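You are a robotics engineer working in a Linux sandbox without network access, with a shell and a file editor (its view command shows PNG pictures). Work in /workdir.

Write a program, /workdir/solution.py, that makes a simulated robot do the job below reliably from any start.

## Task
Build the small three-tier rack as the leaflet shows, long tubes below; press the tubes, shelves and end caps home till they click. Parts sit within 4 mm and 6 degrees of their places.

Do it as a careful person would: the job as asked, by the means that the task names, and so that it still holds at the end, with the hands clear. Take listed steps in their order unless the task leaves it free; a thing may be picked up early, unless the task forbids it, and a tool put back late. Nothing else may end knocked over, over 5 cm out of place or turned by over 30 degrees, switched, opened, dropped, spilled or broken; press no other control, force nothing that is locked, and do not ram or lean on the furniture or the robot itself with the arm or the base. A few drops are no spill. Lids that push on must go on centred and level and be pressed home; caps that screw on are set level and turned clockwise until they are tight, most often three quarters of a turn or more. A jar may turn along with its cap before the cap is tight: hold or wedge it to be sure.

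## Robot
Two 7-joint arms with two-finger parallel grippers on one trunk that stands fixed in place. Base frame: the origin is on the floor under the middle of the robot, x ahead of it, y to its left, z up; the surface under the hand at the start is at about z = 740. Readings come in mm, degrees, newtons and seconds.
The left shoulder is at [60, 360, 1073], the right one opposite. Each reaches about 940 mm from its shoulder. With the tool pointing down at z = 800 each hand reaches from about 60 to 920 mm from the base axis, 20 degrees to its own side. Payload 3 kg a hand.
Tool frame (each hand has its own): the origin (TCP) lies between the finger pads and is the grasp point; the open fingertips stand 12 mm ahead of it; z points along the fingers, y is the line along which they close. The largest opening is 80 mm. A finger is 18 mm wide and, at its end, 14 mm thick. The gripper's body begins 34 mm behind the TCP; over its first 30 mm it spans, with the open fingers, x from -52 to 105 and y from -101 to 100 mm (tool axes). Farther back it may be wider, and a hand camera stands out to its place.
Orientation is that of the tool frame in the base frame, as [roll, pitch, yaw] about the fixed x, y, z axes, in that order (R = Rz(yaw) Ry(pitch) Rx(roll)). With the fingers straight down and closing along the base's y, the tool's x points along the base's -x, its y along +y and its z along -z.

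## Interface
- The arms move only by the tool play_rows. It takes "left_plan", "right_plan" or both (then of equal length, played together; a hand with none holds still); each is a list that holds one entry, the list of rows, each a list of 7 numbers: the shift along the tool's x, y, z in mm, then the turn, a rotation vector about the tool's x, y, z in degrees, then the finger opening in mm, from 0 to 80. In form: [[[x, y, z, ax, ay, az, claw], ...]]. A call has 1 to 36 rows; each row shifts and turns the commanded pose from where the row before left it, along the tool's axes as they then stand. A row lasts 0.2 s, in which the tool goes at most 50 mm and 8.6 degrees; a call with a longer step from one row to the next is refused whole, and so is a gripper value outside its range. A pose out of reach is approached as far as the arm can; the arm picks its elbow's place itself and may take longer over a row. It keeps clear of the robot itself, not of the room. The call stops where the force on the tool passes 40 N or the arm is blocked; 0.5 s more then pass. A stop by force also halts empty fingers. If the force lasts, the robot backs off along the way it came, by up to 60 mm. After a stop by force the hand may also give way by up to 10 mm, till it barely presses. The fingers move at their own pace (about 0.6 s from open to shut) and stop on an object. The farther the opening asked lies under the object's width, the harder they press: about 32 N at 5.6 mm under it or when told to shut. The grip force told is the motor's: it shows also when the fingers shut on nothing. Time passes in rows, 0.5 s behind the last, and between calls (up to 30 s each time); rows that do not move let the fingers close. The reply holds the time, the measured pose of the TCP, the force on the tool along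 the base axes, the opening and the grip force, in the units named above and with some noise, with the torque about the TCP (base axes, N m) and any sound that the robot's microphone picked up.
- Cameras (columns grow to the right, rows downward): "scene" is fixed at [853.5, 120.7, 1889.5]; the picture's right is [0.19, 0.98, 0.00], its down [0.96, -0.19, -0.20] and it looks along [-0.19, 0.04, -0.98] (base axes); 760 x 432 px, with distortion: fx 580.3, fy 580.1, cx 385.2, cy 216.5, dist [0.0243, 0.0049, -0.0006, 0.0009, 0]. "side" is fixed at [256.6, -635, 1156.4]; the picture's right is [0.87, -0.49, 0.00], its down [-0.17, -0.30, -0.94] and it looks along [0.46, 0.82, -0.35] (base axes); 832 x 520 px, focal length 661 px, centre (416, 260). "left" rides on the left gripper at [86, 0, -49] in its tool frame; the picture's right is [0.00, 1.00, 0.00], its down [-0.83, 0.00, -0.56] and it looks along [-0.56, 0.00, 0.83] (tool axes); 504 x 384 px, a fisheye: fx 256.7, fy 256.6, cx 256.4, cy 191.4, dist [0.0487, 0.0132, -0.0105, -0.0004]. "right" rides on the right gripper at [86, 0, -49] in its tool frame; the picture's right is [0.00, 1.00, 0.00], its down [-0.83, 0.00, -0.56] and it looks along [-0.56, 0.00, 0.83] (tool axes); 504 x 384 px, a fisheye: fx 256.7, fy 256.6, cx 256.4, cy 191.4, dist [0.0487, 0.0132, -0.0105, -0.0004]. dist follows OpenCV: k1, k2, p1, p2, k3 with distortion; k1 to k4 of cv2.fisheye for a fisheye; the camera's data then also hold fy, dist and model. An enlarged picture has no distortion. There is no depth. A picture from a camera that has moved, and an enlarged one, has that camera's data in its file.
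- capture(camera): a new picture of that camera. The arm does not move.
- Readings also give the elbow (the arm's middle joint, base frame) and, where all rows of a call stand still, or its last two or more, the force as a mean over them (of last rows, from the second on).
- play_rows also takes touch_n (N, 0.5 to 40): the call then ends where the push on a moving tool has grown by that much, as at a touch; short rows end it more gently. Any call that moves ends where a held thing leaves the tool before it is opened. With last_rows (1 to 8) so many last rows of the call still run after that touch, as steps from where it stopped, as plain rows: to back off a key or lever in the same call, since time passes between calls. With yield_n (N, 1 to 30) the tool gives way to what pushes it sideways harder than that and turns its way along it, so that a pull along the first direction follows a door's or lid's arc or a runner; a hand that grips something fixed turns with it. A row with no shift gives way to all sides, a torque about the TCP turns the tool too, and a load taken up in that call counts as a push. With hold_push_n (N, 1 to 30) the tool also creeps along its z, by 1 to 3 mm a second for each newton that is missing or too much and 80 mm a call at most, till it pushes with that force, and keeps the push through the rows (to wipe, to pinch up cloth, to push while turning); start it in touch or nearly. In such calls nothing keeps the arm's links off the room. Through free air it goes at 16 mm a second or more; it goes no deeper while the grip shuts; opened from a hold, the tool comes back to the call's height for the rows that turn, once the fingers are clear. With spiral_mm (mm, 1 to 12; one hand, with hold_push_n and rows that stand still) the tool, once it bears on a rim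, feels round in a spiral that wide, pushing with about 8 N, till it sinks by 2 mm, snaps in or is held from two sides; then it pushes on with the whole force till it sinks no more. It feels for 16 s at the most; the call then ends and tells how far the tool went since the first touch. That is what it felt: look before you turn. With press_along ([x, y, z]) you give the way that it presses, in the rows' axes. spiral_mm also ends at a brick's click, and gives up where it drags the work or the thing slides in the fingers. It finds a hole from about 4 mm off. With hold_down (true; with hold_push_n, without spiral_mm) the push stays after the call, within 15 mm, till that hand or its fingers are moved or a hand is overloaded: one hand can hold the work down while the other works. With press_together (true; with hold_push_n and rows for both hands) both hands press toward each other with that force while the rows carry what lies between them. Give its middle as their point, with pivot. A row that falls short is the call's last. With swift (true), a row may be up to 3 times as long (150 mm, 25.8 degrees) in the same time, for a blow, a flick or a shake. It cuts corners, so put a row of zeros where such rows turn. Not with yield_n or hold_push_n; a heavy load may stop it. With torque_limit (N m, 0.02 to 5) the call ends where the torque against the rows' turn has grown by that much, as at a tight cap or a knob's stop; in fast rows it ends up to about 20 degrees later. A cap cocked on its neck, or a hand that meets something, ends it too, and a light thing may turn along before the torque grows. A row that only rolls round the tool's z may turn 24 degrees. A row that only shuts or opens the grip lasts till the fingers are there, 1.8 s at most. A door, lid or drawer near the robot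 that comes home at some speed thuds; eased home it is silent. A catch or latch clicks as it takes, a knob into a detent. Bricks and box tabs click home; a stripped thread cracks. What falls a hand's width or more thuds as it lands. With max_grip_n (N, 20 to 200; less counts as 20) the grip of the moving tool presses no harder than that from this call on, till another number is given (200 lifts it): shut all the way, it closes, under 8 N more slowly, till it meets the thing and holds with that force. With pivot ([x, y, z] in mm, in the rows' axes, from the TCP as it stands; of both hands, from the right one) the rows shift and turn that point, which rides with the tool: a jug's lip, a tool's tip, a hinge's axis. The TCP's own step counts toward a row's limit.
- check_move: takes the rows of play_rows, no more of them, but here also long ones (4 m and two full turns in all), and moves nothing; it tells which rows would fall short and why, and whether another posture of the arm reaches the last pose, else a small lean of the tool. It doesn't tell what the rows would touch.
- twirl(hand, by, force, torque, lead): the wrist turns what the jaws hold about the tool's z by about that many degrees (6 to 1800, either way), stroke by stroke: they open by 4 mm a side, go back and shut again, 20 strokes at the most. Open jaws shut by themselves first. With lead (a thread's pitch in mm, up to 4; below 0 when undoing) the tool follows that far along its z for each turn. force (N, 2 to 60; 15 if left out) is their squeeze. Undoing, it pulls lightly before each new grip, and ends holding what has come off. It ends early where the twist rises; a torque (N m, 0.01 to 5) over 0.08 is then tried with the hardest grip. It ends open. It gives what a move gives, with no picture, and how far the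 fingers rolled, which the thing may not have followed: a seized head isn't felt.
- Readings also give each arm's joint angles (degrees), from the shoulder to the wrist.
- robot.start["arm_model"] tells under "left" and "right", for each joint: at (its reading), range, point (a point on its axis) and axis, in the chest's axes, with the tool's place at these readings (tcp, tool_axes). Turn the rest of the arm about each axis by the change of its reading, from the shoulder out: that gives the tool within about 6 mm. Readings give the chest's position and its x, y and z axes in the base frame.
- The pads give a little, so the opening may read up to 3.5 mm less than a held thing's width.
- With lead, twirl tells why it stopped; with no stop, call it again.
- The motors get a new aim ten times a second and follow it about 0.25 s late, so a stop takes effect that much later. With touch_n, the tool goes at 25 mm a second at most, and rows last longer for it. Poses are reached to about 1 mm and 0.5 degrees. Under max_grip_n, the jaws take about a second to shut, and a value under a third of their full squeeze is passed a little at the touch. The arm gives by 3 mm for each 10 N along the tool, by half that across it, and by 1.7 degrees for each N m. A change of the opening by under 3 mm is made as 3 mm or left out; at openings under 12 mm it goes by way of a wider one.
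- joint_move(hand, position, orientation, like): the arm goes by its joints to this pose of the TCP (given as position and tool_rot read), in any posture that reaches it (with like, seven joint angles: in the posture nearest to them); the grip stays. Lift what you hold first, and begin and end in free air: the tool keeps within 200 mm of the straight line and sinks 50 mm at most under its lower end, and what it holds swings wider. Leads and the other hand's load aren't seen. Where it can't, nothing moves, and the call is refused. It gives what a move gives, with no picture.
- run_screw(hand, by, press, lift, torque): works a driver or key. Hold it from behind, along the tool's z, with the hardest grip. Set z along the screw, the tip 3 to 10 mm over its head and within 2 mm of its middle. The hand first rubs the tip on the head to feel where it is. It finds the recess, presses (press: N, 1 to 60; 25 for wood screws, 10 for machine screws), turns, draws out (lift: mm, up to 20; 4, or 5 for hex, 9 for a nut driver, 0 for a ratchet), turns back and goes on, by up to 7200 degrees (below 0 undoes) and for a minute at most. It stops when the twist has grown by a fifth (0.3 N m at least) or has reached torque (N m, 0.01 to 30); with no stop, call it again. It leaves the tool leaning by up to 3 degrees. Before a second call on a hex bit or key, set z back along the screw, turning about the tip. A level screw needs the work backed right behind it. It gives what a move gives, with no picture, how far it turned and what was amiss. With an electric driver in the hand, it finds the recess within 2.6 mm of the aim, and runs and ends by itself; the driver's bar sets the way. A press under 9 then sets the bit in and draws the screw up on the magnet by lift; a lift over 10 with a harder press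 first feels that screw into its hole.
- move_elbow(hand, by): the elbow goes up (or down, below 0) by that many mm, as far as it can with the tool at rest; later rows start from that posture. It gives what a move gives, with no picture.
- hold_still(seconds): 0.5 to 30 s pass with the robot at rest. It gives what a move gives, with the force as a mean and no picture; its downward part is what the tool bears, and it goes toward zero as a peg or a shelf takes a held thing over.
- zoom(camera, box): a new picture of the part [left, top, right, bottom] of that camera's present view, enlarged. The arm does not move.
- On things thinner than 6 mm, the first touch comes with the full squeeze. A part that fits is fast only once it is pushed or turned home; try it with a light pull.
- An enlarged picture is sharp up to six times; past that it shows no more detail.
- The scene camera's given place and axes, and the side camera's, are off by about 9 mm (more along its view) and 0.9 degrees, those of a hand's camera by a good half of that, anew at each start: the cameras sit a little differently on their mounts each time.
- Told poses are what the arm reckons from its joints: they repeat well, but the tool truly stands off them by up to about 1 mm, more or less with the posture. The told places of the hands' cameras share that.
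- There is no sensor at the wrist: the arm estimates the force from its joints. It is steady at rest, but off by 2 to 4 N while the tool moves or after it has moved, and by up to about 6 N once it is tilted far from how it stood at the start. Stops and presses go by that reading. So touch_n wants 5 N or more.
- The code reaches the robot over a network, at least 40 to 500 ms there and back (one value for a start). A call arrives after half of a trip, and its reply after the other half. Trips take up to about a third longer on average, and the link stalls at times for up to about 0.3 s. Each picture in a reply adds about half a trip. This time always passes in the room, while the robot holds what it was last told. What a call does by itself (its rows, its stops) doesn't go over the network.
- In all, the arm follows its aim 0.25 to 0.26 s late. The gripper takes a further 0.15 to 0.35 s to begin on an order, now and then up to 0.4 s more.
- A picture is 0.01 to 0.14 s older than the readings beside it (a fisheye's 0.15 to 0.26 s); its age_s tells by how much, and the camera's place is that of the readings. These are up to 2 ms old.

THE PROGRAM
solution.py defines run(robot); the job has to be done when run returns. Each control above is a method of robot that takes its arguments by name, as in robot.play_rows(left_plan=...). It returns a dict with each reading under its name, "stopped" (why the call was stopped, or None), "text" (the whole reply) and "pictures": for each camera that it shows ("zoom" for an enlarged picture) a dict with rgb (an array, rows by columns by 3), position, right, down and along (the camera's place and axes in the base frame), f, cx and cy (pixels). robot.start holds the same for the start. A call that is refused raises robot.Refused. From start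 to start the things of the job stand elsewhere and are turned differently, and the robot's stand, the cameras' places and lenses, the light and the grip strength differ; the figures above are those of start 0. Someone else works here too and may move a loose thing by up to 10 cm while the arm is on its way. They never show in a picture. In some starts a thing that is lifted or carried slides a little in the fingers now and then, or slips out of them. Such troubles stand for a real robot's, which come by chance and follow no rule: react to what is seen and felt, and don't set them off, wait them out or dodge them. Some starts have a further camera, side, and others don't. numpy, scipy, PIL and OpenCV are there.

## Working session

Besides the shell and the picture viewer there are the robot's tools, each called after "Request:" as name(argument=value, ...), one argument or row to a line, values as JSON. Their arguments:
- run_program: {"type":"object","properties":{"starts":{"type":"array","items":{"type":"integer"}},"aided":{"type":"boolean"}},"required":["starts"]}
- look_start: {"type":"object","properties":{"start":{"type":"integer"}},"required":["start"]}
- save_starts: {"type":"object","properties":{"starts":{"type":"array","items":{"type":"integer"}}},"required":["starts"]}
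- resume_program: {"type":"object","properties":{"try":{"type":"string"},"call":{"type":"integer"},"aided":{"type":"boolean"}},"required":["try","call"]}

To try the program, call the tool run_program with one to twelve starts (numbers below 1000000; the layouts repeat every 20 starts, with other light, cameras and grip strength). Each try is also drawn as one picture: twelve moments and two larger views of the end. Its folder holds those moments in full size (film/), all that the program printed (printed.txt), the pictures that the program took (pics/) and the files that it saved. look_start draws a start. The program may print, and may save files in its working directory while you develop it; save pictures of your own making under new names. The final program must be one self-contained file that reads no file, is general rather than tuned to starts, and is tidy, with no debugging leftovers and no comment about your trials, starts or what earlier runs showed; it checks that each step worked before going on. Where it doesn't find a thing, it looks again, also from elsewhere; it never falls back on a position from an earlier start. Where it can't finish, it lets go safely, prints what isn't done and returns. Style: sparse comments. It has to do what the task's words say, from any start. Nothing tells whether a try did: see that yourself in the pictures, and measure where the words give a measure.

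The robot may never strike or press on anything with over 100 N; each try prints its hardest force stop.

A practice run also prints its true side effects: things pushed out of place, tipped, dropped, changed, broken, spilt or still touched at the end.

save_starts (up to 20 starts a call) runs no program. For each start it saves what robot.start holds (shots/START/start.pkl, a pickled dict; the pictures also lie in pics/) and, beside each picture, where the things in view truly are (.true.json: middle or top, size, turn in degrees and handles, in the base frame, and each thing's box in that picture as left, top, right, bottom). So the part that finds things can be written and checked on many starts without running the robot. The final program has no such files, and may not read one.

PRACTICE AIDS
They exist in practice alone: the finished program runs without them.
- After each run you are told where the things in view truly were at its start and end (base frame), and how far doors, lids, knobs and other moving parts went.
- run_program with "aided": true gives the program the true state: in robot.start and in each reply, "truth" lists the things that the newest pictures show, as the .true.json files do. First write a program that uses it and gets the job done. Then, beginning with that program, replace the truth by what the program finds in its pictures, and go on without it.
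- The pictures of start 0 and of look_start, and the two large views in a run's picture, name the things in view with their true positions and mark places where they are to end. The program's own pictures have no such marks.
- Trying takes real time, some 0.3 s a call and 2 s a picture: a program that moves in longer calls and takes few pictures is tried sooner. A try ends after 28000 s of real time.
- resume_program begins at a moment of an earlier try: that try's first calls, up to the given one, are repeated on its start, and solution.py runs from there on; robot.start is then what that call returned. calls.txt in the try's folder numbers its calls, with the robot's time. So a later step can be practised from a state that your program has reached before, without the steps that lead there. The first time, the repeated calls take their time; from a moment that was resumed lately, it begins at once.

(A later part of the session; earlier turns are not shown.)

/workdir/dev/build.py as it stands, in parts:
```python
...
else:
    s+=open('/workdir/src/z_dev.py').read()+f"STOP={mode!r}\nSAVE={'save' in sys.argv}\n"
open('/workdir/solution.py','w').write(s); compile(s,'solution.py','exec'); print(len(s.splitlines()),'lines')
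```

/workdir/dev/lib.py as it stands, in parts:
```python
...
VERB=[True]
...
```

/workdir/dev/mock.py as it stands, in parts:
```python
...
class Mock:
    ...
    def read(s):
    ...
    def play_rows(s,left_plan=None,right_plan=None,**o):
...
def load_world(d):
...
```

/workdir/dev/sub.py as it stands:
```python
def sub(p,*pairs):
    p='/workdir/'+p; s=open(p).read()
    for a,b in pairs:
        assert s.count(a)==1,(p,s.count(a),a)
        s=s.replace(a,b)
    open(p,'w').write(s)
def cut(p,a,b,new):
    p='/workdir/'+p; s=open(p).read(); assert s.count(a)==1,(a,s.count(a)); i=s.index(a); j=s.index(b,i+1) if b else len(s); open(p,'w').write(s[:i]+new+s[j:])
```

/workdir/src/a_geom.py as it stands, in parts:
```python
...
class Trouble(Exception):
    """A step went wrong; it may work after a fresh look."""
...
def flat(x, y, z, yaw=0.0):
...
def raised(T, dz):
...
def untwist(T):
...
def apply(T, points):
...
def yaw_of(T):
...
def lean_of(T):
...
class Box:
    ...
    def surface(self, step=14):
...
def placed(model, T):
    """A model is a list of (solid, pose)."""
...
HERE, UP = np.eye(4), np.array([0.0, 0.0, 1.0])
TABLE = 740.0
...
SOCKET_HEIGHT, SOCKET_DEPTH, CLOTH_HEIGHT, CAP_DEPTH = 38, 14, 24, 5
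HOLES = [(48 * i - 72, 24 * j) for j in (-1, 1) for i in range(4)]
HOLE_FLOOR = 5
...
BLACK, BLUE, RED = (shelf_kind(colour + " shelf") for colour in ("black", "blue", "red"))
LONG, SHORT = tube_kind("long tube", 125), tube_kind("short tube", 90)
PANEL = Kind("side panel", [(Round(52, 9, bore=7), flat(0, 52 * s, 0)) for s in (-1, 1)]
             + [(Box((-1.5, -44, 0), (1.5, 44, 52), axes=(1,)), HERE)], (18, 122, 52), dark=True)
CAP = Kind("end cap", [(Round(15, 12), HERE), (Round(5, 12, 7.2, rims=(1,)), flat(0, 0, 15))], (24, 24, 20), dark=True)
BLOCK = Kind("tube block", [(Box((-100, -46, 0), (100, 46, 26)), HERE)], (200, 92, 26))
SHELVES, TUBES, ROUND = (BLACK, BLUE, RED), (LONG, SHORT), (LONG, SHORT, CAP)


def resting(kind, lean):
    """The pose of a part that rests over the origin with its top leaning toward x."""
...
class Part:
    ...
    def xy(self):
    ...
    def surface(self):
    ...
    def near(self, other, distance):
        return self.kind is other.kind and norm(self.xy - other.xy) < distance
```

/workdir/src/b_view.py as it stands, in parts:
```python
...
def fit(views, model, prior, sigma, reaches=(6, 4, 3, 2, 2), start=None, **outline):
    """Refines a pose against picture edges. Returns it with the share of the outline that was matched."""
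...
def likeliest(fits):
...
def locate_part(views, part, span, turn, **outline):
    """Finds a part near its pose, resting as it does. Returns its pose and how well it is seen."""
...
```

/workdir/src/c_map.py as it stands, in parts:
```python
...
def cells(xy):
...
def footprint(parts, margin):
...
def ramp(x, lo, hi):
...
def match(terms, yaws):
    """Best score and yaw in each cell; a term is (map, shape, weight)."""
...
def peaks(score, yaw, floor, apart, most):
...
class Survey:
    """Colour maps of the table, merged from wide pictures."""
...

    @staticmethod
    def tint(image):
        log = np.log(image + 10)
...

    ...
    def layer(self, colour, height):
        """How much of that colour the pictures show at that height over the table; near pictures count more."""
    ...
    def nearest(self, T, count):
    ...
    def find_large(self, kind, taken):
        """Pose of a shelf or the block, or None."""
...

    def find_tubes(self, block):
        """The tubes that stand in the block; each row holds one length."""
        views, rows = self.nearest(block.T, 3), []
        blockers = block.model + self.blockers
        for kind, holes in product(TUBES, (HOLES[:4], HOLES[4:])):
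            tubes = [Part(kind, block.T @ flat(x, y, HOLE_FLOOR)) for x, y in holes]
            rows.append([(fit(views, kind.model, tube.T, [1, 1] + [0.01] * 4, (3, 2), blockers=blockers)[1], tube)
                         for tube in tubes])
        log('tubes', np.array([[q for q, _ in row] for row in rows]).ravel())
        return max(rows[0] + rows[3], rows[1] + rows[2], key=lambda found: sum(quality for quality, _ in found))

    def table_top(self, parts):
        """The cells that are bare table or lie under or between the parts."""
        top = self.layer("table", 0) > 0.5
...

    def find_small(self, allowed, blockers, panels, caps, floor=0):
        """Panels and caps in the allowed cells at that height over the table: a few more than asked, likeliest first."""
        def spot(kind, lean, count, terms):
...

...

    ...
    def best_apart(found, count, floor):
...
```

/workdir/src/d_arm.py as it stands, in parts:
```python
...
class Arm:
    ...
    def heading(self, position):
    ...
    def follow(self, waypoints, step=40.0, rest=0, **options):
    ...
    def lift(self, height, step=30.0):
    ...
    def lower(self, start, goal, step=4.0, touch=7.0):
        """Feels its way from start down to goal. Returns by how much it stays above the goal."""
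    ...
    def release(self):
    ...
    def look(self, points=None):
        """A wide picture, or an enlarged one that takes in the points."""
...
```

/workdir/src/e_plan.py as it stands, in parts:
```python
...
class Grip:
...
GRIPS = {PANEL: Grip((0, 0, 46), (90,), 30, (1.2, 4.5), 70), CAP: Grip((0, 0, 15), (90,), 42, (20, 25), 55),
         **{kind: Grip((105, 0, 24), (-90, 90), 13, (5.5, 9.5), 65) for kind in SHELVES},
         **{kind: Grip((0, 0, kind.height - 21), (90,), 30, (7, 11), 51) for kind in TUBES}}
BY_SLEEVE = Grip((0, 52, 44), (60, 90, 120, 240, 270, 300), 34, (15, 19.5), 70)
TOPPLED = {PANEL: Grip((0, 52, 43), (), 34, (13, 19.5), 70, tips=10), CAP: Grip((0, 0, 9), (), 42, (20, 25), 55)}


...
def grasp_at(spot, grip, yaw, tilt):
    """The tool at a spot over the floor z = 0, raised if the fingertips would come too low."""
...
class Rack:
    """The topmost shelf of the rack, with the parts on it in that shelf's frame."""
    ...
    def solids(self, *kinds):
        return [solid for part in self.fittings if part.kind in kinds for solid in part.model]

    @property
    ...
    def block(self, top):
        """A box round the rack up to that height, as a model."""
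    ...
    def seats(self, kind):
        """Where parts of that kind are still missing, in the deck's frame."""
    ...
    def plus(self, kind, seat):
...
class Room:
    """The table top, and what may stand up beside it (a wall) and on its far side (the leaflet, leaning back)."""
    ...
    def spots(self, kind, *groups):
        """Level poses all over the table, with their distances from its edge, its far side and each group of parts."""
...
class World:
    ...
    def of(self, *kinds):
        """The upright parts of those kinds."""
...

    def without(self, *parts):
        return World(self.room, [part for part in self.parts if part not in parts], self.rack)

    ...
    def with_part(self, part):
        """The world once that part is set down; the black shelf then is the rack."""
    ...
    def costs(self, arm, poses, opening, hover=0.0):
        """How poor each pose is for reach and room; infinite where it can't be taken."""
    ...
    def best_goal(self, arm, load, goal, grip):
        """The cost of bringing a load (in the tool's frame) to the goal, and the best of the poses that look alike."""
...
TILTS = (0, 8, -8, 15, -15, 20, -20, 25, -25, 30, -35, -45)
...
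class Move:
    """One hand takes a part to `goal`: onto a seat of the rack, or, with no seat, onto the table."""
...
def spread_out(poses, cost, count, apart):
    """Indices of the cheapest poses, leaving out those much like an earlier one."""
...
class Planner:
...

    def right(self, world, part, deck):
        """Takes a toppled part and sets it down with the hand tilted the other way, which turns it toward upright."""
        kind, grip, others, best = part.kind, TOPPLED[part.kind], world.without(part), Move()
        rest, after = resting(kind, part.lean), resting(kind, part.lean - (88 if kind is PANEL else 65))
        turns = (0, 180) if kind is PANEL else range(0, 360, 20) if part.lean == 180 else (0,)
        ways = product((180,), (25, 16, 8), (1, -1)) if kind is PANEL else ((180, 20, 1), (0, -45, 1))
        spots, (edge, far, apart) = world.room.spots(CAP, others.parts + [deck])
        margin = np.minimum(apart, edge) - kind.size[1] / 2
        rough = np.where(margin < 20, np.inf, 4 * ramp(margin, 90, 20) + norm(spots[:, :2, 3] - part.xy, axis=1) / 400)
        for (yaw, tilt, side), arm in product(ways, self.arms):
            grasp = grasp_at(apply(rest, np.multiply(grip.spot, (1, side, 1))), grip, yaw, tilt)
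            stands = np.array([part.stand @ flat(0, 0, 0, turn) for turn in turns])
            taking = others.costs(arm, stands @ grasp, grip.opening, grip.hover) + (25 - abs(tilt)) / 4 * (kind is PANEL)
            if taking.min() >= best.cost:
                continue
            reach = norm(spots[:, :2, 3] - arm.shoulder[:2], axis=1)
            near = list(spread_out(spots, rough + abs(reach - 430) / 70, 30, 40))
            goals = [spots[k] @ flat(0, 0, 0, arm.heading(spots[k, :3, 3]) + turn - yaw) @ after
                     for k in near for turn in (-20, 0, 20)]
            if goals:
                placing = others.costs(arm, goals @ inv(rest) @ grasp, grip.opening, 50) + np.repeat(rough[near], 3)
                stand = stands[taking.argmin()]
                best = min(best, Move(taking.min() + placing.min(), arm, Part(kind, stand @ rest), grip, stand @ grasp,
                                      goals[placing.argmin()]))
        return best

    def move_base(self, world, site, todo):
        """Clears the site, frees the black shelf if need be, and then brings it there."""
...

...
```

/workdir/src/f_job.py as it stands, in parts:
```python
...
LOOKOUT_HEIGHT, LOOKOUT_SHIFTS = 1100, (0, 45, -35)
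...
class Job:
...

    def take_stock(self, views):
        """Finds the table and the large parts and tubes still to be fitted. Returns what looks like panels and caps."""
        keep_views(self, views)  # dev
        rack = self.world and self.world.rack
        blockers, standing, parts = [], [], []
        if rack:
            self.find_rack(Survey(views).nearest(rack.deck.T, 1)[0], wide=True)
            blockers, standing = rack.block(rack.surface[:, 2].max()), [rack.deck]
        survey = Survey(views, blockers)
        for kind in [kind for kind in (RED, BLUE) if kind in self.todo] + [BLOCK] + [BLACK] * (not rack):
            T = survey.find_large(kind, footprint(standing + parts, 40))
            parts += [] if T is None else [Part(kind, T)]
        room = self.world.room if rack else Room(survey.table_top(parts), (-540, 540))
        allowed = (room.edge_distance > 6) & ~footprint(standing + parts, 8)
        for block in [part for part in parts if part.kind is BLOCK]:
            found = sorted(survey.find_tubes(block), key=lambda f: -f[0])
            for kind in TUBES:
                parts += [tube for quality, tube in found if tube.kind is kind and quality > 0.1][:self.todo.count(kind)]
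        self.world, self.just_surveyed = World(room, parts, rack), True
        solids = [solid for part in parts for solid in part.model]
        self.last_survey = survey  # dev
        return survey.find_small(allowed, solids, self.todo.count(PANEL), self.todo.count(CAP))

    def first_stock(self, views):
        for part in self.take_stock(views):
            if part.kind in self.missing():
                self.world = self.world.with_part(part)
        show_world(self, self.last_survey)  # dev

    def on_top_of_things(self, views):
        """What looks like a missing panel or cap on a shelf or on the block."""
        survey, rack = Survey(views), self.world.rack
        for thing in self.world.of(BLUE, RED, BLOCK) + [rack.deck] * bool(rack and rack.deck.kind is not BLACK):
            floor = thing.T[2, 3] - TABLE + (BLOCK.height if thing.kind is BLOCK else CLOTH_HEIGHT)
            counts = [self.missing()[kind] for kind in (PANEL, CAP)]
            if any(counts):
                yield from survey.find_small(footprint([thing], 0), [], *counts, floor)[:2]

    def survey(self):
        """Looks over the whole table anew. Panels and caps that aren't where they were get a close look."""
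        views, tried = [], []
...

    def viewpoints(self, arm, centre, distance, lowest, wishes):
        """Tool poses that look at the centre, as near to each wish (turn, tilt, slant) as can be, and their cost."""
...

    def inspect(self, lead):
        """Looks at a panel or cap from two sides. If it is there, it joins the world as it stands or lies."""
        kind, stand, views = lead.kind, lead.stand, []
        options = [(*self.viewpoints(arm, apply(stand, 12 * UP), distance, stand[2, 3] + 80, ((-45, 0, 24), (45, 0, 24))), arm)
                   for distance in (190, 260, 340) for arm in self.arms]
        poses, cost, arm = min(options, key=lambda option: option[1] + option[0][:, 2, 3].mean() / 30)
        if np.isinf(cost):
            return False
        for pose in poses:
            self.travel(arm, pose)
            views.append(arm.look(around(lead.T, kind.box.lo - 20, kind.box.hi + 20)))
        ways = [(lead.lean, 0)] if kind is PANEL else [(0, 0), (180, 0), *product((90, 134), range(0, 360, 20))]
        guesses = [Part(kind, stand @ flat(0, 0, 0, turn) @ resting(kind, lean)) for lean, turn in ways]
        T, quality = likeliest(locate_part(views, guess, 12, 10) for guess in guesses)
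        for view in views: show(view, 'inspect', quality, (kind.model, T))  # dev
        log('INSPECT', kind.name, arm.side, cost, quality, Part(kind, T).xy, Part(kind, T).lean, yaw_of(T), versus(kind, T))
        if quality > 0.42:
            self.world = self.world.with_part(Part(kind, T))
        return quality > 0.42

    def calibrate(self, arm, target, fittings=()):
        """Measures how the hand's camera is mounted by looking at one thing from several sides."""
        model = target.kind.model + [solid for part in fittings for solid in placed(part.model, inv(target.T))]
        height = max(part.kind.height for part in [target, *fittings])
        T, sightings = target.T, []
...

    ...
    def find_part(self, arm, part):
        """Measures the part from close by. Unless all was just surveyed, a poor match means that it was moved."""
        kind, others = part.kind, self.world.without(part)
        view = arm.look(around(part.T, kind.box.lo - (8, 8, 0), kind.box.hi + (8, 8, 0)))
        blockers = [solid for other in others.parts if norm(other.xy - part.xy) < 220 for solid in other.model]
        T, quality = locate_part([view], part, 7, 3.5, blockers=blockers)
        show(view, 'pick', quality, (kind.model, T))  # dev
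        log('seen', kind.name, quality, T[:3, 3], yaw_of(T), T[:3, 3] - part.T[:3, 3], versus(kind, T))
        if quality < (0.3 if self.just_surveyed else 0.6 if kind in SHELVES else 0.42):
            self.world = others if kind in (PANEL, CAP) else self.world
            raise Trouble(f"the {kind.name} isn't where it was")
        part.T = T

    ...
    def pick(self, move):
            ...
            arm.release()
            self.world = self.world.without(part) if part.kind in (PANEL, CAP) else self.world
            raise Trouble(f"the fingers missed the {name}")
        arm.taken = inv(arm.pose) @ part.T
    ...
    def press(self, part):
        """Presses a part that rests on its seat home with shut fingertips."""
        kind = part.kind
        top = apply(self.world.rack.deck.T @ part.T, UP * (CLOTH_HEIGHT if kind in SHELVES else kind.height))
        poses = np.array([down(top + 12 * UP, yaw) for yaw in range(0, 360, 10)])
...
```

```bash
cd /workdir; python3 - <<'E'
exec(open('dev/sub.py').read())
cut('src/c_map.py',"    def find_tubes(self, block):","    def table_top(",'''    def find_tubes(self, block):
        """The tubes that may stand in the block, likeliest first; each row holds one length."""
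        views, rows = self.nearest(block.T, 3), []
        blockers = block.model + self.blockers
        for kind, holes in product(TUBES, (HOLES[:4], HOLES[4:])):
            tubes = [Part(kind, block.T @ flat(x, y, HOLE_FLOOR)) for x, y in holes]
            rows.append([(fit(views, kind.model, tube.T, [1, 1] + [0.01] * 4, (3, 2), blockers=blockers)[1], tube)
                         for tube in tubes])
        log('tubes', np.array([[q for q, _ in row] for row in rows]).ravel())
        found = max(rows[0] + rows[3], rows[1] + rows[2], key=lambda found: sum(quality for quality, _ in found))
        return [tube for quality, tube in sorted(found, key=lambda f: -f[0]) if quality > 0.1]

''')
cut('src/c_map.py',"    def find_small(","    @staticmethod\n    def best_apart",'''    def spot(self, kind, lean, terms, allowed, floor, blockers, count):
        """Parts at the best matches of a template, each with a score and how well its outline is seen."""
        score, yaw = match(terms, [0] if kind is CAP else np.arange(0, 180, 4))
        for T in peaks(np.where(allowed, score, 0), yaw, 0.3 if kind in ROUND else 0.4, 18, 3 * count):
            guess = Part(kind, raised(T, floor) @ resting(kind, lean))
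            seen, quality = locate_part(self.nearest(T, 2), guess, 4, 3, blockers=blockers + self.blockers)
            log('small', kind.name, lean, floor, guess.xy, yaw_of(T), score[cells(T[:3, 3])], quality)
            yield quality + score[cells(T[:3, 3])], quality, Part(kind, seen)

    def find_small(self, wanted, allowed, blockers=(), floor=0):
        """Panels and caps in the allowed cells, that high over the table: a few more than wanted, likeliest first."""
        low, middle, high = (self.layer("dark", floor + height) for height in (9, 26, 44))
        tall = np.minimum(np.minimum(low, middle), high)
        standing = [(tall, lambda x, y: np.hypot(x, y - 52) < 7, 0.6), (tall, lambda x, y: (x < 2.5) & (y < 42), 0.4),
                    (tall, lambda x, y: (abs(x - 15) < 4) & (y < 40), -0.3)]
        lying = [(low, lambda x, y: (x < 23) & (y < 58), 1.0),
                 (low, lambda x, y: (x < 42) & (y < 78) & ((x > 31) | (y > 67)), -1.0)]
        found = [*self.spot(PANEL, 0, standing, allowed, floor, [*blockers], wanted[PANEL]),
                 *self.spot(PANEL, 90, lying, allowed, floor, [*blockers], min(wanted[PANEL], 1))]
        panels = self.best_apart(found, wanted[PANEL] + 2, 0.3)
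        sure = panels[:wanted[PANEL]]
        dot = [(low, lambda x, y: np.hypot(x, y) < 10, 1.0), (low, lambda x, y: abs(np.hypot(x, y) - 23) < 3, -1.0)]
        found = self.spot(CAP, 0, dot, allowed & ~footprint(sure, 9), floor, [*blockers, *models(sure)], wanted[CAP])
        return panels + self.best_apart(found, wanted[CAP] + 2, 0.2)

    def find_lying(self, tube, allowed, blockers):
        other, half = self.layer("other", 5) - self.layer("dark", 5), tube.height / 2
        stroke = [(other, lambda x, y: (x < half - 3) & (y < 3.5), 1.0),
                  (other, lambda x, y: (x < half) & (abs(y - 15) < 4), -1.0)]
        return self.best_apart(self.spot(tube, 90, stroke, allowed, 0, blockers, 1), 2, 0.3)

''')
sub('src/a_geom.py',('''        return self.kind is other.kind and norm(self.xy - other.xy) < distance
''','''        return self.kind is other.kind and norm(self.xy - other.xy) < distance


def models(parts):
    return [solid for part in parts for solid in part.model]
'''))
sub('src/e_plan.py',('''        return [solid for part in self.fittings if part.kind in kinds for solid in part.model]
''','''        return models(part for part in self.fittings if part.kind in kinds)
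'''),
('''TOPPLED = {PANEL: Grip((0, 52, 43), (), 34, (13, 19.5), 70, tips=10), CAP: Grip((0, 0, 9), (), 42, (20, 25), 55)}
''','''TOPPLED = {PANEL: Grip((0, 52, 43), (), 34, (13, 19.5), 70, tips=10), CAP: Grip((0, 0, 9), (), 42, (20, 25), 55),
           **{kind: replace(GRIPS[kind], yaws=(), tips=1.5) for kind in TUBES}}
'''))
cut('src/e_plan.py',"    def right(self, world, part, deck):","    def move_base(",'''    def right(self, world, part, deck):
        """Takes a toppled part and sets it down with the hand tilted the other way, which turns it toward upright."""
        kind, grip, others, best = part.kind, TOPPLED[part.kind], world.without(part), Move()
        if kind is CAP:
            ways, turns = [(180, 20, 1), (0, -45, 1)], range(0, 360, 20) if part.lean == 180 else [0]
        else:
            ways, turns = product([180], (25, 16, 8), (1, -1) if kind is PANEL else [1]), (0, 180)
        rest, after = resting(kind, part.lean), resting(kind, part.lean - (65 if kind is CAP else 90))
        stands = np.array([part.stand @ flat(0, 0, 0, turn) for turn in turns])
        spots, (edge, far, apart) = world.room.spots(CAP, others.parts + [deck])
        margin = np.minimum(apart, edge) - kind.size[1] / 2
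        rough = np.where(margin < 20, np.inf, 4 * ramp(margin, 90, 20) + norm(spots[:, :2, 3] - part.xy, axis=1) / 400)
        for (yaw, tilt, side), arm in product(ways, self.arms):
            grasp = grasp_at(apply(rest, np.multiply(grip.spot, (1, side, 1))), grip, yaw, tilt)
            taking = others.costs(arm, stands @ grasp, grip.opening, grip.hover) + max(20 - abs(tilt), 0) / 3
            reach = norm(spots[:, :2, 3] - arm.shoulder[:2], axis=1)
            near = list(spread_out(spots, rough + abs(reach - 430) / 70, 30, 40)) if taking.min() < best.cost else []
            goals = [spots[k] @ flat(0, 0, 0, arm.heading(spots[k, :3, 3]) + turn - yaw) @ after
                     for k in near for turn in (-20, 0, 20)]
            if goals:
                placing = others.costs(arm, goals @ inv(rest) @ grasp, grip.opening, 50) + np.repeat(rough[near], 3)
                stand = stands[taking.argmin()]
                best = min(best, Move(taking.min() + placing.min(), arm, Part(kind, stand @ rest), grip, stand @ grasp,
                                      goals[placing.argmin()]))
        return best

''')
cut('src/f_job.py',"    def take_stock(self, views):","    def viewpoints(",'''    def take_stock(self, views):
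        """Finds the table and the large parts anew. Returns leads to the small parts, likeliest first."""
        keep_views(self, views)  # dev
        rack = self.world and self.world.rack
        blockers, standing, parts = [], [], []
        if rack:
            self.find_rack(Survey(views).nearest(rack.deck.T, 1)[0], wide=True)
            blockers, standing = rack.block(rack.surface[:, 2].max()), [rack.deck]
        survey = Survey(views, blockers)
        for kind in [kind for kind in (RED, BLUE) if kind in self.todo] + [BLOCK] + [BLACK] * (not rack):
            T = survey.find_large(kind, footprint(standing + parts, 40))
            parts += [] if T is None else [Part(kind, T)]
        room = self.world.room if rack else Room(survey.table_top(parts), (-540, 540))
        self.world, self.just_surveyed = World(room, parts, rack), True
        self.last_survey = survey  # dev
        allowed = (room.edge_distance > 6) & ~footprint(standing + parts, 8)
        tubes = [tube for block in self.world.of(BLOCK) for tube in survey.find_tubes(block) if tube.kind in self.todo]
        lying = survey.find_lying(self.todo[0], allowed, models(parts)) if rack and self.todo[0] in TUBES else []
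        return survey.find_small(self.missing(), allowed, models(parts + tubes)) + lying + tubes

    def first_stock(self, views):
        for lead in self.take_stock(views):
            if lead.kind in self.missing() and not lead.lean:
                self.world = self.world.with_part(lead)
        show_world(self, self.last_survey)  # dev

    def on_top_of_things(self, views):
        """Leads to missing panels and caps on a shelf or on the block."""
        survey, rack = Survey(views), self.world.rack
        for thing in self.world.of(BLUE, RED, BLOCK) + [rack.deck] * bool(rack and rack.deck.kind is not BLACK):
            floor = thing.T[2, 3] - TABLE + (BLOCK.height if thing.kind is BLOCK else CLOTH_HEIGHT)
            if PANEL in self.missing() or CAP in self.missing():
                yield from survey.find_small(self.missing(), footprint([thing], 0), floor=floor)[:2]

    def survey(self):
        """Looks over the whole table anew. Small parts that aren't where they were get a close look."""
        views, tried = [], []
        for shift in LOOKOUT_SHIFTS:
            views += self.wide_views(shift)
            known = [part for part in self.world.parts if part.kind in SMALL]
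            leads = self.take_stock(views)
            for part in known:
                if any(part.near(lead, 6) for lead in leads):
                    self.world = self.world.with_part(part)
            for lead in chain(leads, known, self.on_top_of_things(views)):
                settled = self.world.parts + [part for part in tried if part.lean == lead.lean]
                if lead.kind in self.missing() and not any(lead.near(part, 15) for part in settled):
                    tried.append(lead)
                    self.inspect(lead)
            show_world(self, self.last_survey)  # dev
            if not self.missing():
                return
            print("Not found yet:", ", ".join(kind.name for kind in self.missing()))

''')
sub('src/a_geom.py',("SHELVES, TUBES, ROUND = (BLACK, BLUE, RED), (LONG, SHORT), (LONG, SHORT, CAP)\n","SHELVES, TUBES, ROUND, SMALL = (BLACK, BLUE, RED), (LONG, SHORT), (LONG, SHORT, CAP), (LONG, SHORT, CAP, PANEL)\n"))
cut('src/f_job.py',"    def inspect(self, lead):","    def calibrate(",'''    def inspect(self, lead):
        """Looks at a small part from two sides. If it is there, it joins the world as it stands or lies."""
        kind, stand, views = lead.kind, lead.stand, []
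        centre, sides = apply(lead.T, UP * kind.height / 2), ((-45, 0, 24), (45, 0, 24))
        options = [(*self.viewpoints(arm, centre, distance, centre[2] + 70, sides), arm)
                   for distance in (190, 260, 340) for arm in self.arms]
        poses, cost, arm = min(options, key=lambda option: option[1] + option[0][:, 2, 3].mean() / 30)
        if np.isinf(cost):
            return False
        for pose in poses:
            self.travel(arm, pose)
            views.append(arm.look(around(lead.T, kind.box.lo - 20, kind.box.hi + 20)))
        ways = [(0, 0), (180, 0), *product((90, 134), range(0, 360, 20))] if kind is CAP else [(lead.lean, 0)]
        guesses = [Part(kind, stand @ flat(0, 0, 0, turn) @ resting(kind, lean)) for lean, turn in ways]
        blockers = self.world.beside(lead)
        T, quality = likeliest(locate_part(views, guess, 12, 10, blockers=blockers) for guess in guesses)
        for view in views: show(view, 'inspect', quality, (kind.model, T))  # dev
        log('INSPECT', kind.name, arm.side, cost, quality, Part(kind, T).xy, Part(kind, T).lean, yaw_of(T), versus(kind, T))
        if quality > 0.42:
            self.world = self.world.with_part(Part(kind, T))
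        return quality > 0.42

''')
sub('src/f_job.py',('''        blockers = [solid for other in others.parts if norm(other.xy - part.xy) < 220 for solid in other.model]
        T, quality = locate_part([view], part, 7, 3.5, blockers=blockers)
''','''        T, quality = locate_part([view], part, 7, 3.5, blockers=self.world.beside(part))
'''),
('''        kind, others = part.kind, self.world.without(part)
''','''        kind = part.kind
'''),
('''            self.world = others if kind in (PANEL, CAP) else self.world
''','''            self.world = self.world.without(part)
'''),
('''            self.world = self.world.without(part) if part.kind in (PANEL, CAP) else self.world
''','''            self.world = self.world.without(part)
'''),
('''        model = target.kind.model + [solid for part in fittings for solid in placed(part.model, inv(target.T))]
''','''        model = target.kind.model + placed(models(fittings), inv(target.T))
'''))
sub('src/e_plan.py',('''    def without(self, *parts):
''','''    def beside(self, part):
        """The solids that may hide the part."""
        return models(other for other in self.parts if other is not part and norm(other.xy - part.xy) < 220)

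    def without(self, *parts):
'''))
E
grep -n "def set_down" -A20 src/f_job.py
```

```text
232:    def set_down(self, arm, goal):
233-        load, kind = arm.load, arm.load.kind
234-        goal = self.world.best_goal(arm, load, goal, arm.grip)[1]
235-        self.travel(arm, raised(goal, 35) @ inv(load.T))
236-        self.measure_load(arm, arm.look(apply(arm.pose, load.surface)))
237-        tool = goal @ inv(load.T)
238-        arm.follow([raised(tool, 30)], 10)
239-        if arm.lower(raised(tool, 30), raised(tool, -1), 4, 6) > 5:
240-            raise Trouble(f"something is under the {kind.name}")
241-        T, upright = arm.pose @ load.T, lean_of(goal) < 1
242-        part = Part(kind, flat(*Part(kind, T).xy, goal[2, 3] if upright else TABLE, yaw_of(T)))
243-        arm.release()
244-        if upright:
245-            self.world = self.world.with_part(part)
246-        arm.lift(kind.height - arm.grip.spot[2] + 35, 15)
247-        if not upright and not self.inspect(part):
248-            raise Trouble(f"the {kind.name} isn't where it was set down")
249-
250-    def back_off(self):
251-        """Lowers a load that is still held till it rests on something, lets go, and lifts the hands."""
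252-        for arm in self.arms:
```

```bash
cd /workdir; python3 - <<'E'
exec(open('dev/sub.py').read())
cut('src/f_job.py',"    def set_down(self, arm, goal):","    def back_off(",'''    def set_down(self, arm, goal):
        """Stands the load on the table. A part that had toppled is looked at afterwards."""
        load, kind, righting = arm.load, arm.load.kind, arm.grip in TOPPLED.values()
        goal = self.world.best_goal(arm, load, goal, arm.grip)[1]
        self.travel(arm, raised(goal, 35) @ inv(load.T))
        if not righting:
            self.measure_load(arm, arm.look(apply(arm.pose, load.surface)))
        tool = goal @ inv(load.T)
        arm.follow([raised(tool, 30)], 10)
        if arm.lower(raised(tool, 30), raised(tool, -1), 4, 6) > 5:
            raise Trouble(f"something is under the {kind.name}")
        T = arm.pose @ load.T
        part = Part(kind, flat(*Part(kind, T).xy, TABLE if righting else goal[2, 3], yaw_of(T)))
        arm.release()
        if not righting:
            self.world = self.world.with_part(part)
        arm.lift(kind.height - arm.grip.spot[2] + 35, 15)
        if righting and not self.inspect(part):
            raise Trouble(f"the {kind.name} isn't where it was set down")

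''')
sub('src/f_job.py',('''                    tried.append(lead)
                    self.inspect(lead)
''','''                    tried += [] if self.inspect(lead) else [lead]
'''))
open('src/z_dev.py','a').write('''
# practice harness: lets go of a load on purpose to exercise the recovery
def harness():
    rng = np.random.default_rng(); left = [4]
    chance = {CAP: .3, PANEL: .3, LONG: .06, SHORT: .06, BLACK: .2, BLUE: .2, RED: .2}
    _pick, _play = Job.pick, Arm.play
    def pick(self, move):
        move.arm.fuse = None
        if left[0] and move.grip not in TOPPLED.values() and rng.random() < chance[move.part.kind]:
            move.arm.fuse = int(rng.integers(2, 22))
        _pick(self, move)
    def play(self, poses, **options):
        if self.load and getattr(self, 'fuse', None) is not None and 'touch_n' not in options:
            if len(poses) <= self.fuse: self.fuse -= len(poses)
            else:
                k, self.fuse = self.fuse, None; left[0] -= 1; batch = poses[:k + 3]
                rows = [[*map(float, untwist(inv(a) @ b)), 0.0 if i < k else float(self.grip.widths[1] + 6)] for i, (a, b) in enumerate(zip([self.pose] + batch, batch))]
                self.robot.play_rows(**{self.side + '_plan': [rows]})
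                self.reading = self.robot.hold_still(seconds=.5)
                log('DROP', self.load.kind.name, self.pose[:3, 3]); self.pushing_at = None
                return _play(self, [self.pose])
        return _play(self, poses, **options)
    Job.pick, Arm.play = pick, play
''')
sub('dev/build.py',('''SAVE={'save' in sys.argv}\\n"''','''SAVE={'save' in sys.argv}\\n"+'harness()\\n'*('drops' in sys.argv)'''))
E
cat > dev/m_right.py <<'E'
import sys; sys.argv=['x']; __name__='m'
exec(open('/workdir/dev/mock.py').read())
VERB[0]=False
rng=np.random.default_rng(1)
ds=sorted(glob.glob('/workdir/runs/02[56]_*'))
for kind,lean in ((PANEL,90),(CAP,90),(CAP,134),(CAP,180),(LONG,90),(SHORT,90),(CAP,0),(PANEL,0)):
    out=[]; t=time.time()
    for n in range(20):
        r=Mock(); job=Job(r); w=load_world(ds[n]); 
        deck=Part(BLACK,flat(520,20,TABLE,rng.choice([90,75,105,0]))); rack=Rack(deck)
        todo=list(STEPS)
        for k in range({PANEL:12,CAP:15,LONG:2,SHORT:9}[kind]): rack=rack.plus(todo[0],rack.seats(todo[0])[0]); todo.pop(0)
        keep=w.of(BLOCK)+[p for p in w.of(RED,BLUE) if p.kind in todo]
        while True:
            p=Part(kind,flat(rng.uniform(400,760),rng.uniform(-250,400),TABLE,rng.uniform(0,360))@resting(kind,lean))
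            gap=min(o.kind.box.distance(apply(inv(o.T),p.surface)*[1,1,0]).min() for o in keep+[deck])
            if gap>2 and w.room.edge_distance[cells(p.surface)].min()>5: break
        w=World(w.room,keep+[p],rack)
        m=job.planner.right(w,p,deck) if lean else job.planner.next_move(w,None,todo)
        rg=BLACK.box.distance(apply(inv(deck.T),p.surface)*[1,1,0]).min()
        out.append(f'{m.cost:.0f}' + (f'({p.xy[0]:.0f},{p.xy[1]:.0f} g{gap:.0f} r{rg:.0f})' if not m else ''))
    print(kind.name,lean,f'{(time.time()-t)/20:.1f}s',' '.join(out),flush=True)
E
OMP_NUM_THREADS=1 python3 dev/m_right.py
```

```text
side panel 90 0.1s inf(671,100 g2 r2) inf(684,-53 g40 r40) 18 inf(670,-68 g60 r60) 16 8 8 9 inf(702,81 g42 r42) 9 9 16 6 15 8 9 inf(402,-79 g18 r18) inf(661,175 g17 r17) 15 inf(702,222 g67 r91)
end cap 90 0.0s inf(532,-179 g64 r64) 7 inf(673,138 g78 r78) inf(576,-112 g55 r55) 12 inf(445,227 g90 r90) inf(483,297 g200 r200) inf(751,156 g133 r133) inf(472,392 g246 r246) inf(530,167 g11 r11) 8 inf(750,-64 g126 r169) 3 inf(509,399 g243 r243) inf(618,274 g130 r130) 4 inf(685,143 g89 r89) inf(664,141 g48 r48) 7 inf(594,253 g158 r158)
end cap 134 0.0s 5 inf(658,-70 g31 r31) inf(463,-125 g16 r16) 3 inf(642,299 g160 r164) 8 inf(504,-186 g64 r64) inf(634,144 g20 r20) inf(647,-148 g70 r70) inf(671,-30 g64 r80) inf(522,318 g166 r166) inf(430,352 g198 r198) inf(627,151 g39 r55) inf(691,261 g154 r154) inf(649,-144 g10 r65) inf(424,377 g237 r237) 4 inf(460,-70 g13 r13) inf(748,48 g95 r133) inf(623,-87 g5 r5)
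end cap 180 0.1s 5 6 7 inf(690,-76 g57 r95) 12 10 inf(680,-69 g23 r102) 3 5 7 5 4 4 3 2 3 3 inf(461,149 g13 r13) 3 inf(712,-218 g7 r166)
long tube 90 0.0s 10 9 7 8 inf(542,-161 g44 r44) 7 inf(552,346 g23 r160) inf(480,-142 g32 r32) 9 6 inf(659,6 g6 r6) 6 5 9 inf(407,-62 g17 r17) inf(407,-143 g45 r45) 10 inf(602,256 g42 r117) 9 10
short tube 90 0.1s 6 inf(549,196 g22 r28) 3 7 4 6 inf(464,285 g96 r111) 3 inf(714,-1 g70 r76) 9 13 inf(627,388 g17 r209) inf(722,-73 g11 r68) 11 inf(481,-144 g22 r22) 6 inf(726,310 g174 r223) inf(737,133 g133 r133) 10 7
end cap 0 0.7s 1 1 14 inf(759,59 g71 r144) 17 1 1 0 15 0 10 0 5 4 0 inf(710,31 g63 r63) 1 1 1 inf(666,-10 g70 r70)
side panel 0 0.2s 7 3 18 2 1 4 1 2 2 2 2 3 2 5 4 5 1 10 4 2
```

```bash
cd /workdir; python3 - <<'E'
exec(open('dev/sub.py').read())
cut('src/e_plan.py',"    def right(self, world, part, deck):","    def move_base(",'''    def right(self, world, part, deck):
        """Takes a toppled part and sets it down with the hand tilted the other way, which turns it toward upright.

        If it lies badly for that, it is first laid out in a better place.
        """
        kind, grip, others, best = part.kind, TOPPLED[part.kind], world.without(part), Move()
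        righting, full_turn = ({180: 20, 0: -45}, 65) if kind is CAP else ({180: 25}, 90)
        turns = (0, 180) if kind is not CAP else range(0, 360, 20) if part.lean == 180 else (0,)
        rest, stands = resting(kind, part.lean), np.array([part.stand @ flat(0, 0, 0, turn) for turn in turns])
        spots, (edge, far, apart) = world.room.spots(CAP, others.parts + [deck])
        margin = np.minimum(apart, edge) - max(kind.size) / 2
        rough = np.where(margin < 20, np.inf, 4 * ramp(margin, 90, 20) + norm(spots[:, :2, 3] - part.xy, axis=1) / 400)
        for tilt, yaw, side, arm in product((None, *TILTS), righting, (1, -1)[:1 + (kind is PANEL)], self.arms):
            spot = apply(rest, np.multiply(grip.spot, (1, side, 1)))
            final = grasp_at(spot, grip, yaw, righting[yaw])
            grasp, extra = (final, 0) if tilt is None else (grasp_at(spot, grip, yaw, tilt), 8 + abs(tilt) / 8)
            taking = others.costs(arm, stands @ grasp, grip.opening, grip.hover) + extra
            reach = norm(spots[:, :2, 3] - arm.shoulder[:2], axis=1)
            near = list(spread_out(spots, rough + abs(reach - 460) / 70, 30, 40)) if taking.min() < best.cost else []
            if near:
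                places = np.array([spots[k] @ flat(0, 0, 0, arm.heading(spots[k, :3, 3]) + turn - yaw)
                                   for k in near for turn in (-15, 0, 15)])
                goals = places @ resting(kind, part.lean - full_turn * (tilt is None))
                placing = others.costs(arm, goals @ inv(rest) @ grasp, grip.opening, 50) + np.repeat(rough[near], 3)
                placing += 0 if tilt is None else others.costs(arm, places @ final, grip.opening, grip.hover)
                stand = stands[taking.argmin()]
                best = min(best, Move(taking.min() + placing.min(), arm, Part(kind, stand @ rest), grip, stand @ grasp,
                                      goals[placing.argmin()]))
        return best

''')
sub('src/f_job.py',('''        T = arm.pose @ load.T
        part = Part(kind, flat(*Part(kind, T).xy, TABLE if righting else goal[2, 3], yaw_of(T)))
''','''        T = arm.pose @ load.T
        part = Part(kind, goal if lean_of(goal) > 1 else flat(*T[:2, 3], goal[2, 3], yaw_of(T)))
'''))
sub('dev/m_right.py',("out.append(f'{m.cost:.0f}' +","out.append(f'{m.cost:.0f}'+('r' if m and lean and abs(lean_of(m.goal)-lean)<1 else '') +"))
E
OMP_NUM_THREADS=1 python3 dev/m_right.py
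```

```text
side panel 90 0.1s 19r inf(684,-53 g40 r40) 14r 25r 10r 8 8 9 inf(702,81 g42 r42) 9 9 12r 5 10r 8 9 13r 16r 12r 11r
end cap 90 0.1s inf(532,-179 g64 r64) 7 inf(673,138 g78 r78) 28r 18r 9r 9r inf(751,156 g133 r133) 9r inf(530,167 g11 r11) 8 inf(750,-64 g126 r169) 3 9r 9r 4 inf(685,143 g89 r89) inf(664,141 g48 r48) 7 9r
end cap 134 0.1s 5 inf(658,-70 g31 r31) inf(463,-125 g16 r16) 3 10r 8 17r inf(634,144 g20 r20) 17r inf(671,-30 g64 r80) 9r 9r inf(627,151 g39 r55) 12r inf(649,-144 g10 r65) 10r 4 inf(460,-70 g13 r13) inf(748,48 g95 r133) inf(623,-87 g5 r5)
end cap 180 0.2s 5 6 7 inf(690,-76 g57 r95) 11 10 inf(680,-69 g23 r102) 3 5 7 5 4 4 3 2 3 3 inf(461,149 g13 r13) 3 12r
long tube 90 0.1s inf(550,210 g24 r24) inf(592,-147 g21 r21) inf(570,270 g35 r137) inf(602,315 g22 r130) inf(542,-161 g44 r44) inf(607,-164 g35 r35) inf(552,346 g23 r160) inf(480,-142 g32 r32) inf(673,-47 g47 r50) inf(599,352 g43 r212) inf(659,6 g6 r6) inf(747,-78 g120 r153) inf(675,211 g16 r107) inf(689,327 g70 r232) inf(407,-62 g17 r17) inf(407,-143 g45 r45) inf(531,324 g15 r181) inf(602,256 g42 r117) inf(552,-233 g91 r91) inf(670,-195 g30 r96)
short tube 90 0.2s inf(515,201 g104 r104) inf(549,196 g22 r28) inf(740,378 g209 r271) inf(725,215 g153 r153) inf(607,262 g136 r176) inf(481,-189 g70 r70) inf(464,285 g96 r111) inf(463,-204 g68 r138) inf(714,-1 g70 r76) inf(574,262 g92 r92) inf(533,313 g51 r141) inf(627,388 g17 r209) inf(722,-73 g11 r68) inf(485,-227 g141 r141) inf(481,-144 g22 r22) inf(430,172 g55 r55) inf(726,310 g174 r223) inf(737,133 g133 r133) inf(556,-248 g109 r109) inf(674,-147 g62 r100)
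end cap 0 0.5s 1 1 14 inf(759,59 g71 r144) 17 1 1 0 15 0 10 0 5 4 0 inf(710,31 g63 r63) 1 1 1 inf(666,-10 g70 r70)
side panel 0 0.2s 7 3 18 2 1 4 1 2 2 2 2 3 2 5 4 5 1 10 4 2
```

```bash
cd /workdir; python3 - <<'E'
exec(open('dev/sub.py').read())
cut('src/e_plan.py',"    def right(self, world, part, deck):","    def move_base(",'''    def right(self, world, part, deck):
        """Takes a toppled part and sets it down with the hand tilted the other way, which turns it toward upright.

        If it lies badly for that, it is first laid out in a better place; for that a cap can be taken from any side.
        """
        kind, grip, others, best = part.kind, TOPPLED[part.kind], world.without(part), Move()
        righting = {180: 20, 0: -45} if kind is CAP else {180: 25 if kind is PANEL else 20}
        turns = np.arange(0, 360, 15 if kind is CAP else 180)
        askew = (turns != 0) & (kind is CAP and part.lean < 180)
        rest, stands = resting(kind, part.lean), np.array([part.stand @ flat(0, 0, 0, turn) for turn in turns])
        spots, (edge, far, apart) = world.room.spots(CAP, others.parts + [deck])
        margin = np.minimum(apart, edge) - max(kind.size) / 2
        rough = np.where(margin < 20, np.inf, 4 * ramp(margin, 90, 20) + norm(spots[:, :2, 3] - part.xy, axis=1) / 400)
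        for tilt, yaw, side, arm in product((None, *TILTS), righting, (1, -1)[:1 + (kind is PANEL)], self.arms):
            spot = apply(rest, np.multiply(grip.spot, (1, side, 1)))
            final = grasp_at(spot, grip, yaw, righting[yaw])
            if tilt is None:
                grasp, lean, extra = final, part.lean - (65 if kind is CAP else 90), np.where(askew, np.inf, 0)
            else:
                grasp, lean, extra = grasp_at(spot, grip, yaw, tilt), part.lean, 8 + abs(tilt) / 8 + 8 * askew
            taking = others.costs(arm, stands @ grasp, grip.opening, grip.hover) + extra
            reach = norm(spots[:, :2, 3] - arm.shoulder[:2], axis=1)
            near = list(spread_out(spots, rough + abs(reach - 460) / 70, 30, 40)) if taking.min() < best.cost else []
            if near:
                places = np.array([spots[k] @ flat(0, 0, 0, arm.heading(spots[k, :3, 3]) + turn - yaw)
                                   for k in near for turn in (-15, 0, 15)])
                tools = places @ resting(kind, lean) @ inv(rest) @ grasp
                placing = others.costs(arm, tools, grip.opening, 50) + np.repeat(rough[near], 3)
                placing += 0 if tilt is None else others.costs(arm, places @ final, grip.opening, grip.hover)
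                stand = stands[taking.argmin()]
                taken = part if kind is CAP else Part(kind, stand @ rest)
                best = min(best, Move(taking.min() + placing.min(), arm, taken, grip, stand @ grasp,
                                      tools[placing.argmin()] @ inv(stand @ grasp) @ taken.T))
        return best

''')
sub('src/f_job.py',('''        part = Part(kind, goal if lean_of(goal) > 1 else flat(*T[:2, 3], goal[2, 3], yaw_of(T)))
''','''        lying = lean_of(goal) > 1 and kind is not CAP
        part = Part(kind, goal if lying else flat(*Part(kind, T).xy, TABLE if righting else goal[2, 3], yaw_of(T)))
'''))
E
OMP_NUM_THREADS=1 python3 dev/m_right.py; python3 dev/build.py dev save drops
```

```text
side panel 90 0.2s 19r inf(684,-53 g40 r40) 14r 25r 10r 8 8 9 inf(702,81 g42 r42) 9 9 12r 5 10r 8 9 13r 16r 12r 11r
end cap 90 0.3s 26r 7 27r 22r 18r 9r 9r inf(751,156 g133 r133) 9r inf(530,167 g11 r11) 8 35r 3 9r 9r 4 inf(685,143 g89 r89) 25r 7 9r
end cap 134 0.3s 5 29r inf(463,-125 g16 r16) 3 10r 8 17r inf(634,144 g20 r20) 17r inf(671,-30 g64 r80) 9r 9r 23r 12r inf(649,-144 g10 r65) 10r 4 inf(460,-70 g13 r13) inf(748,48 g95 r133) inf(623,-87 g5 r5)
end cap 180 0.3s 5 6 6 inf(690,-76 g57 r95) 11 10 inf(680,-69 g23 r102) 3 5 6 5 3 4 3 3 3 2 inf(461,149 g13 r13) 2 11r
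long tube 90 0.1s 9r 11r 11r 10r inf(542,-161 g44 r44) 11r 11r inf(480,-142 g32 r32) 10r 7 inf(659,6 g6 r6) 12r 6 10r inf(407,-62 g17 r17) 13r 18r 11r 11r 11r
short tube 90 0.1s 7 inf(549,196 g22 r28) 4 7 5 6 10r 11r inf(714,-1 g70 r76) 9r 11r inf(627,388 g17 r209) inf(722,-73 g11 r68) 9r inf(481,-144 g22 r22) 9r 9r 10r 10r 15r
end cap 0 0.6s 1 1 14 inf(759,59 g71 r144) 17 1 1 0 15 0 10 0 5 4 0 inf(710,31 g63 r63) 1 1 1 inf(666,-10 g70 r70)
side panel 0 0.2s 7 3 18 2 1 4 1 2 2 2 2 3 2 5 4 5 1 10 4 2
1874 lines
```

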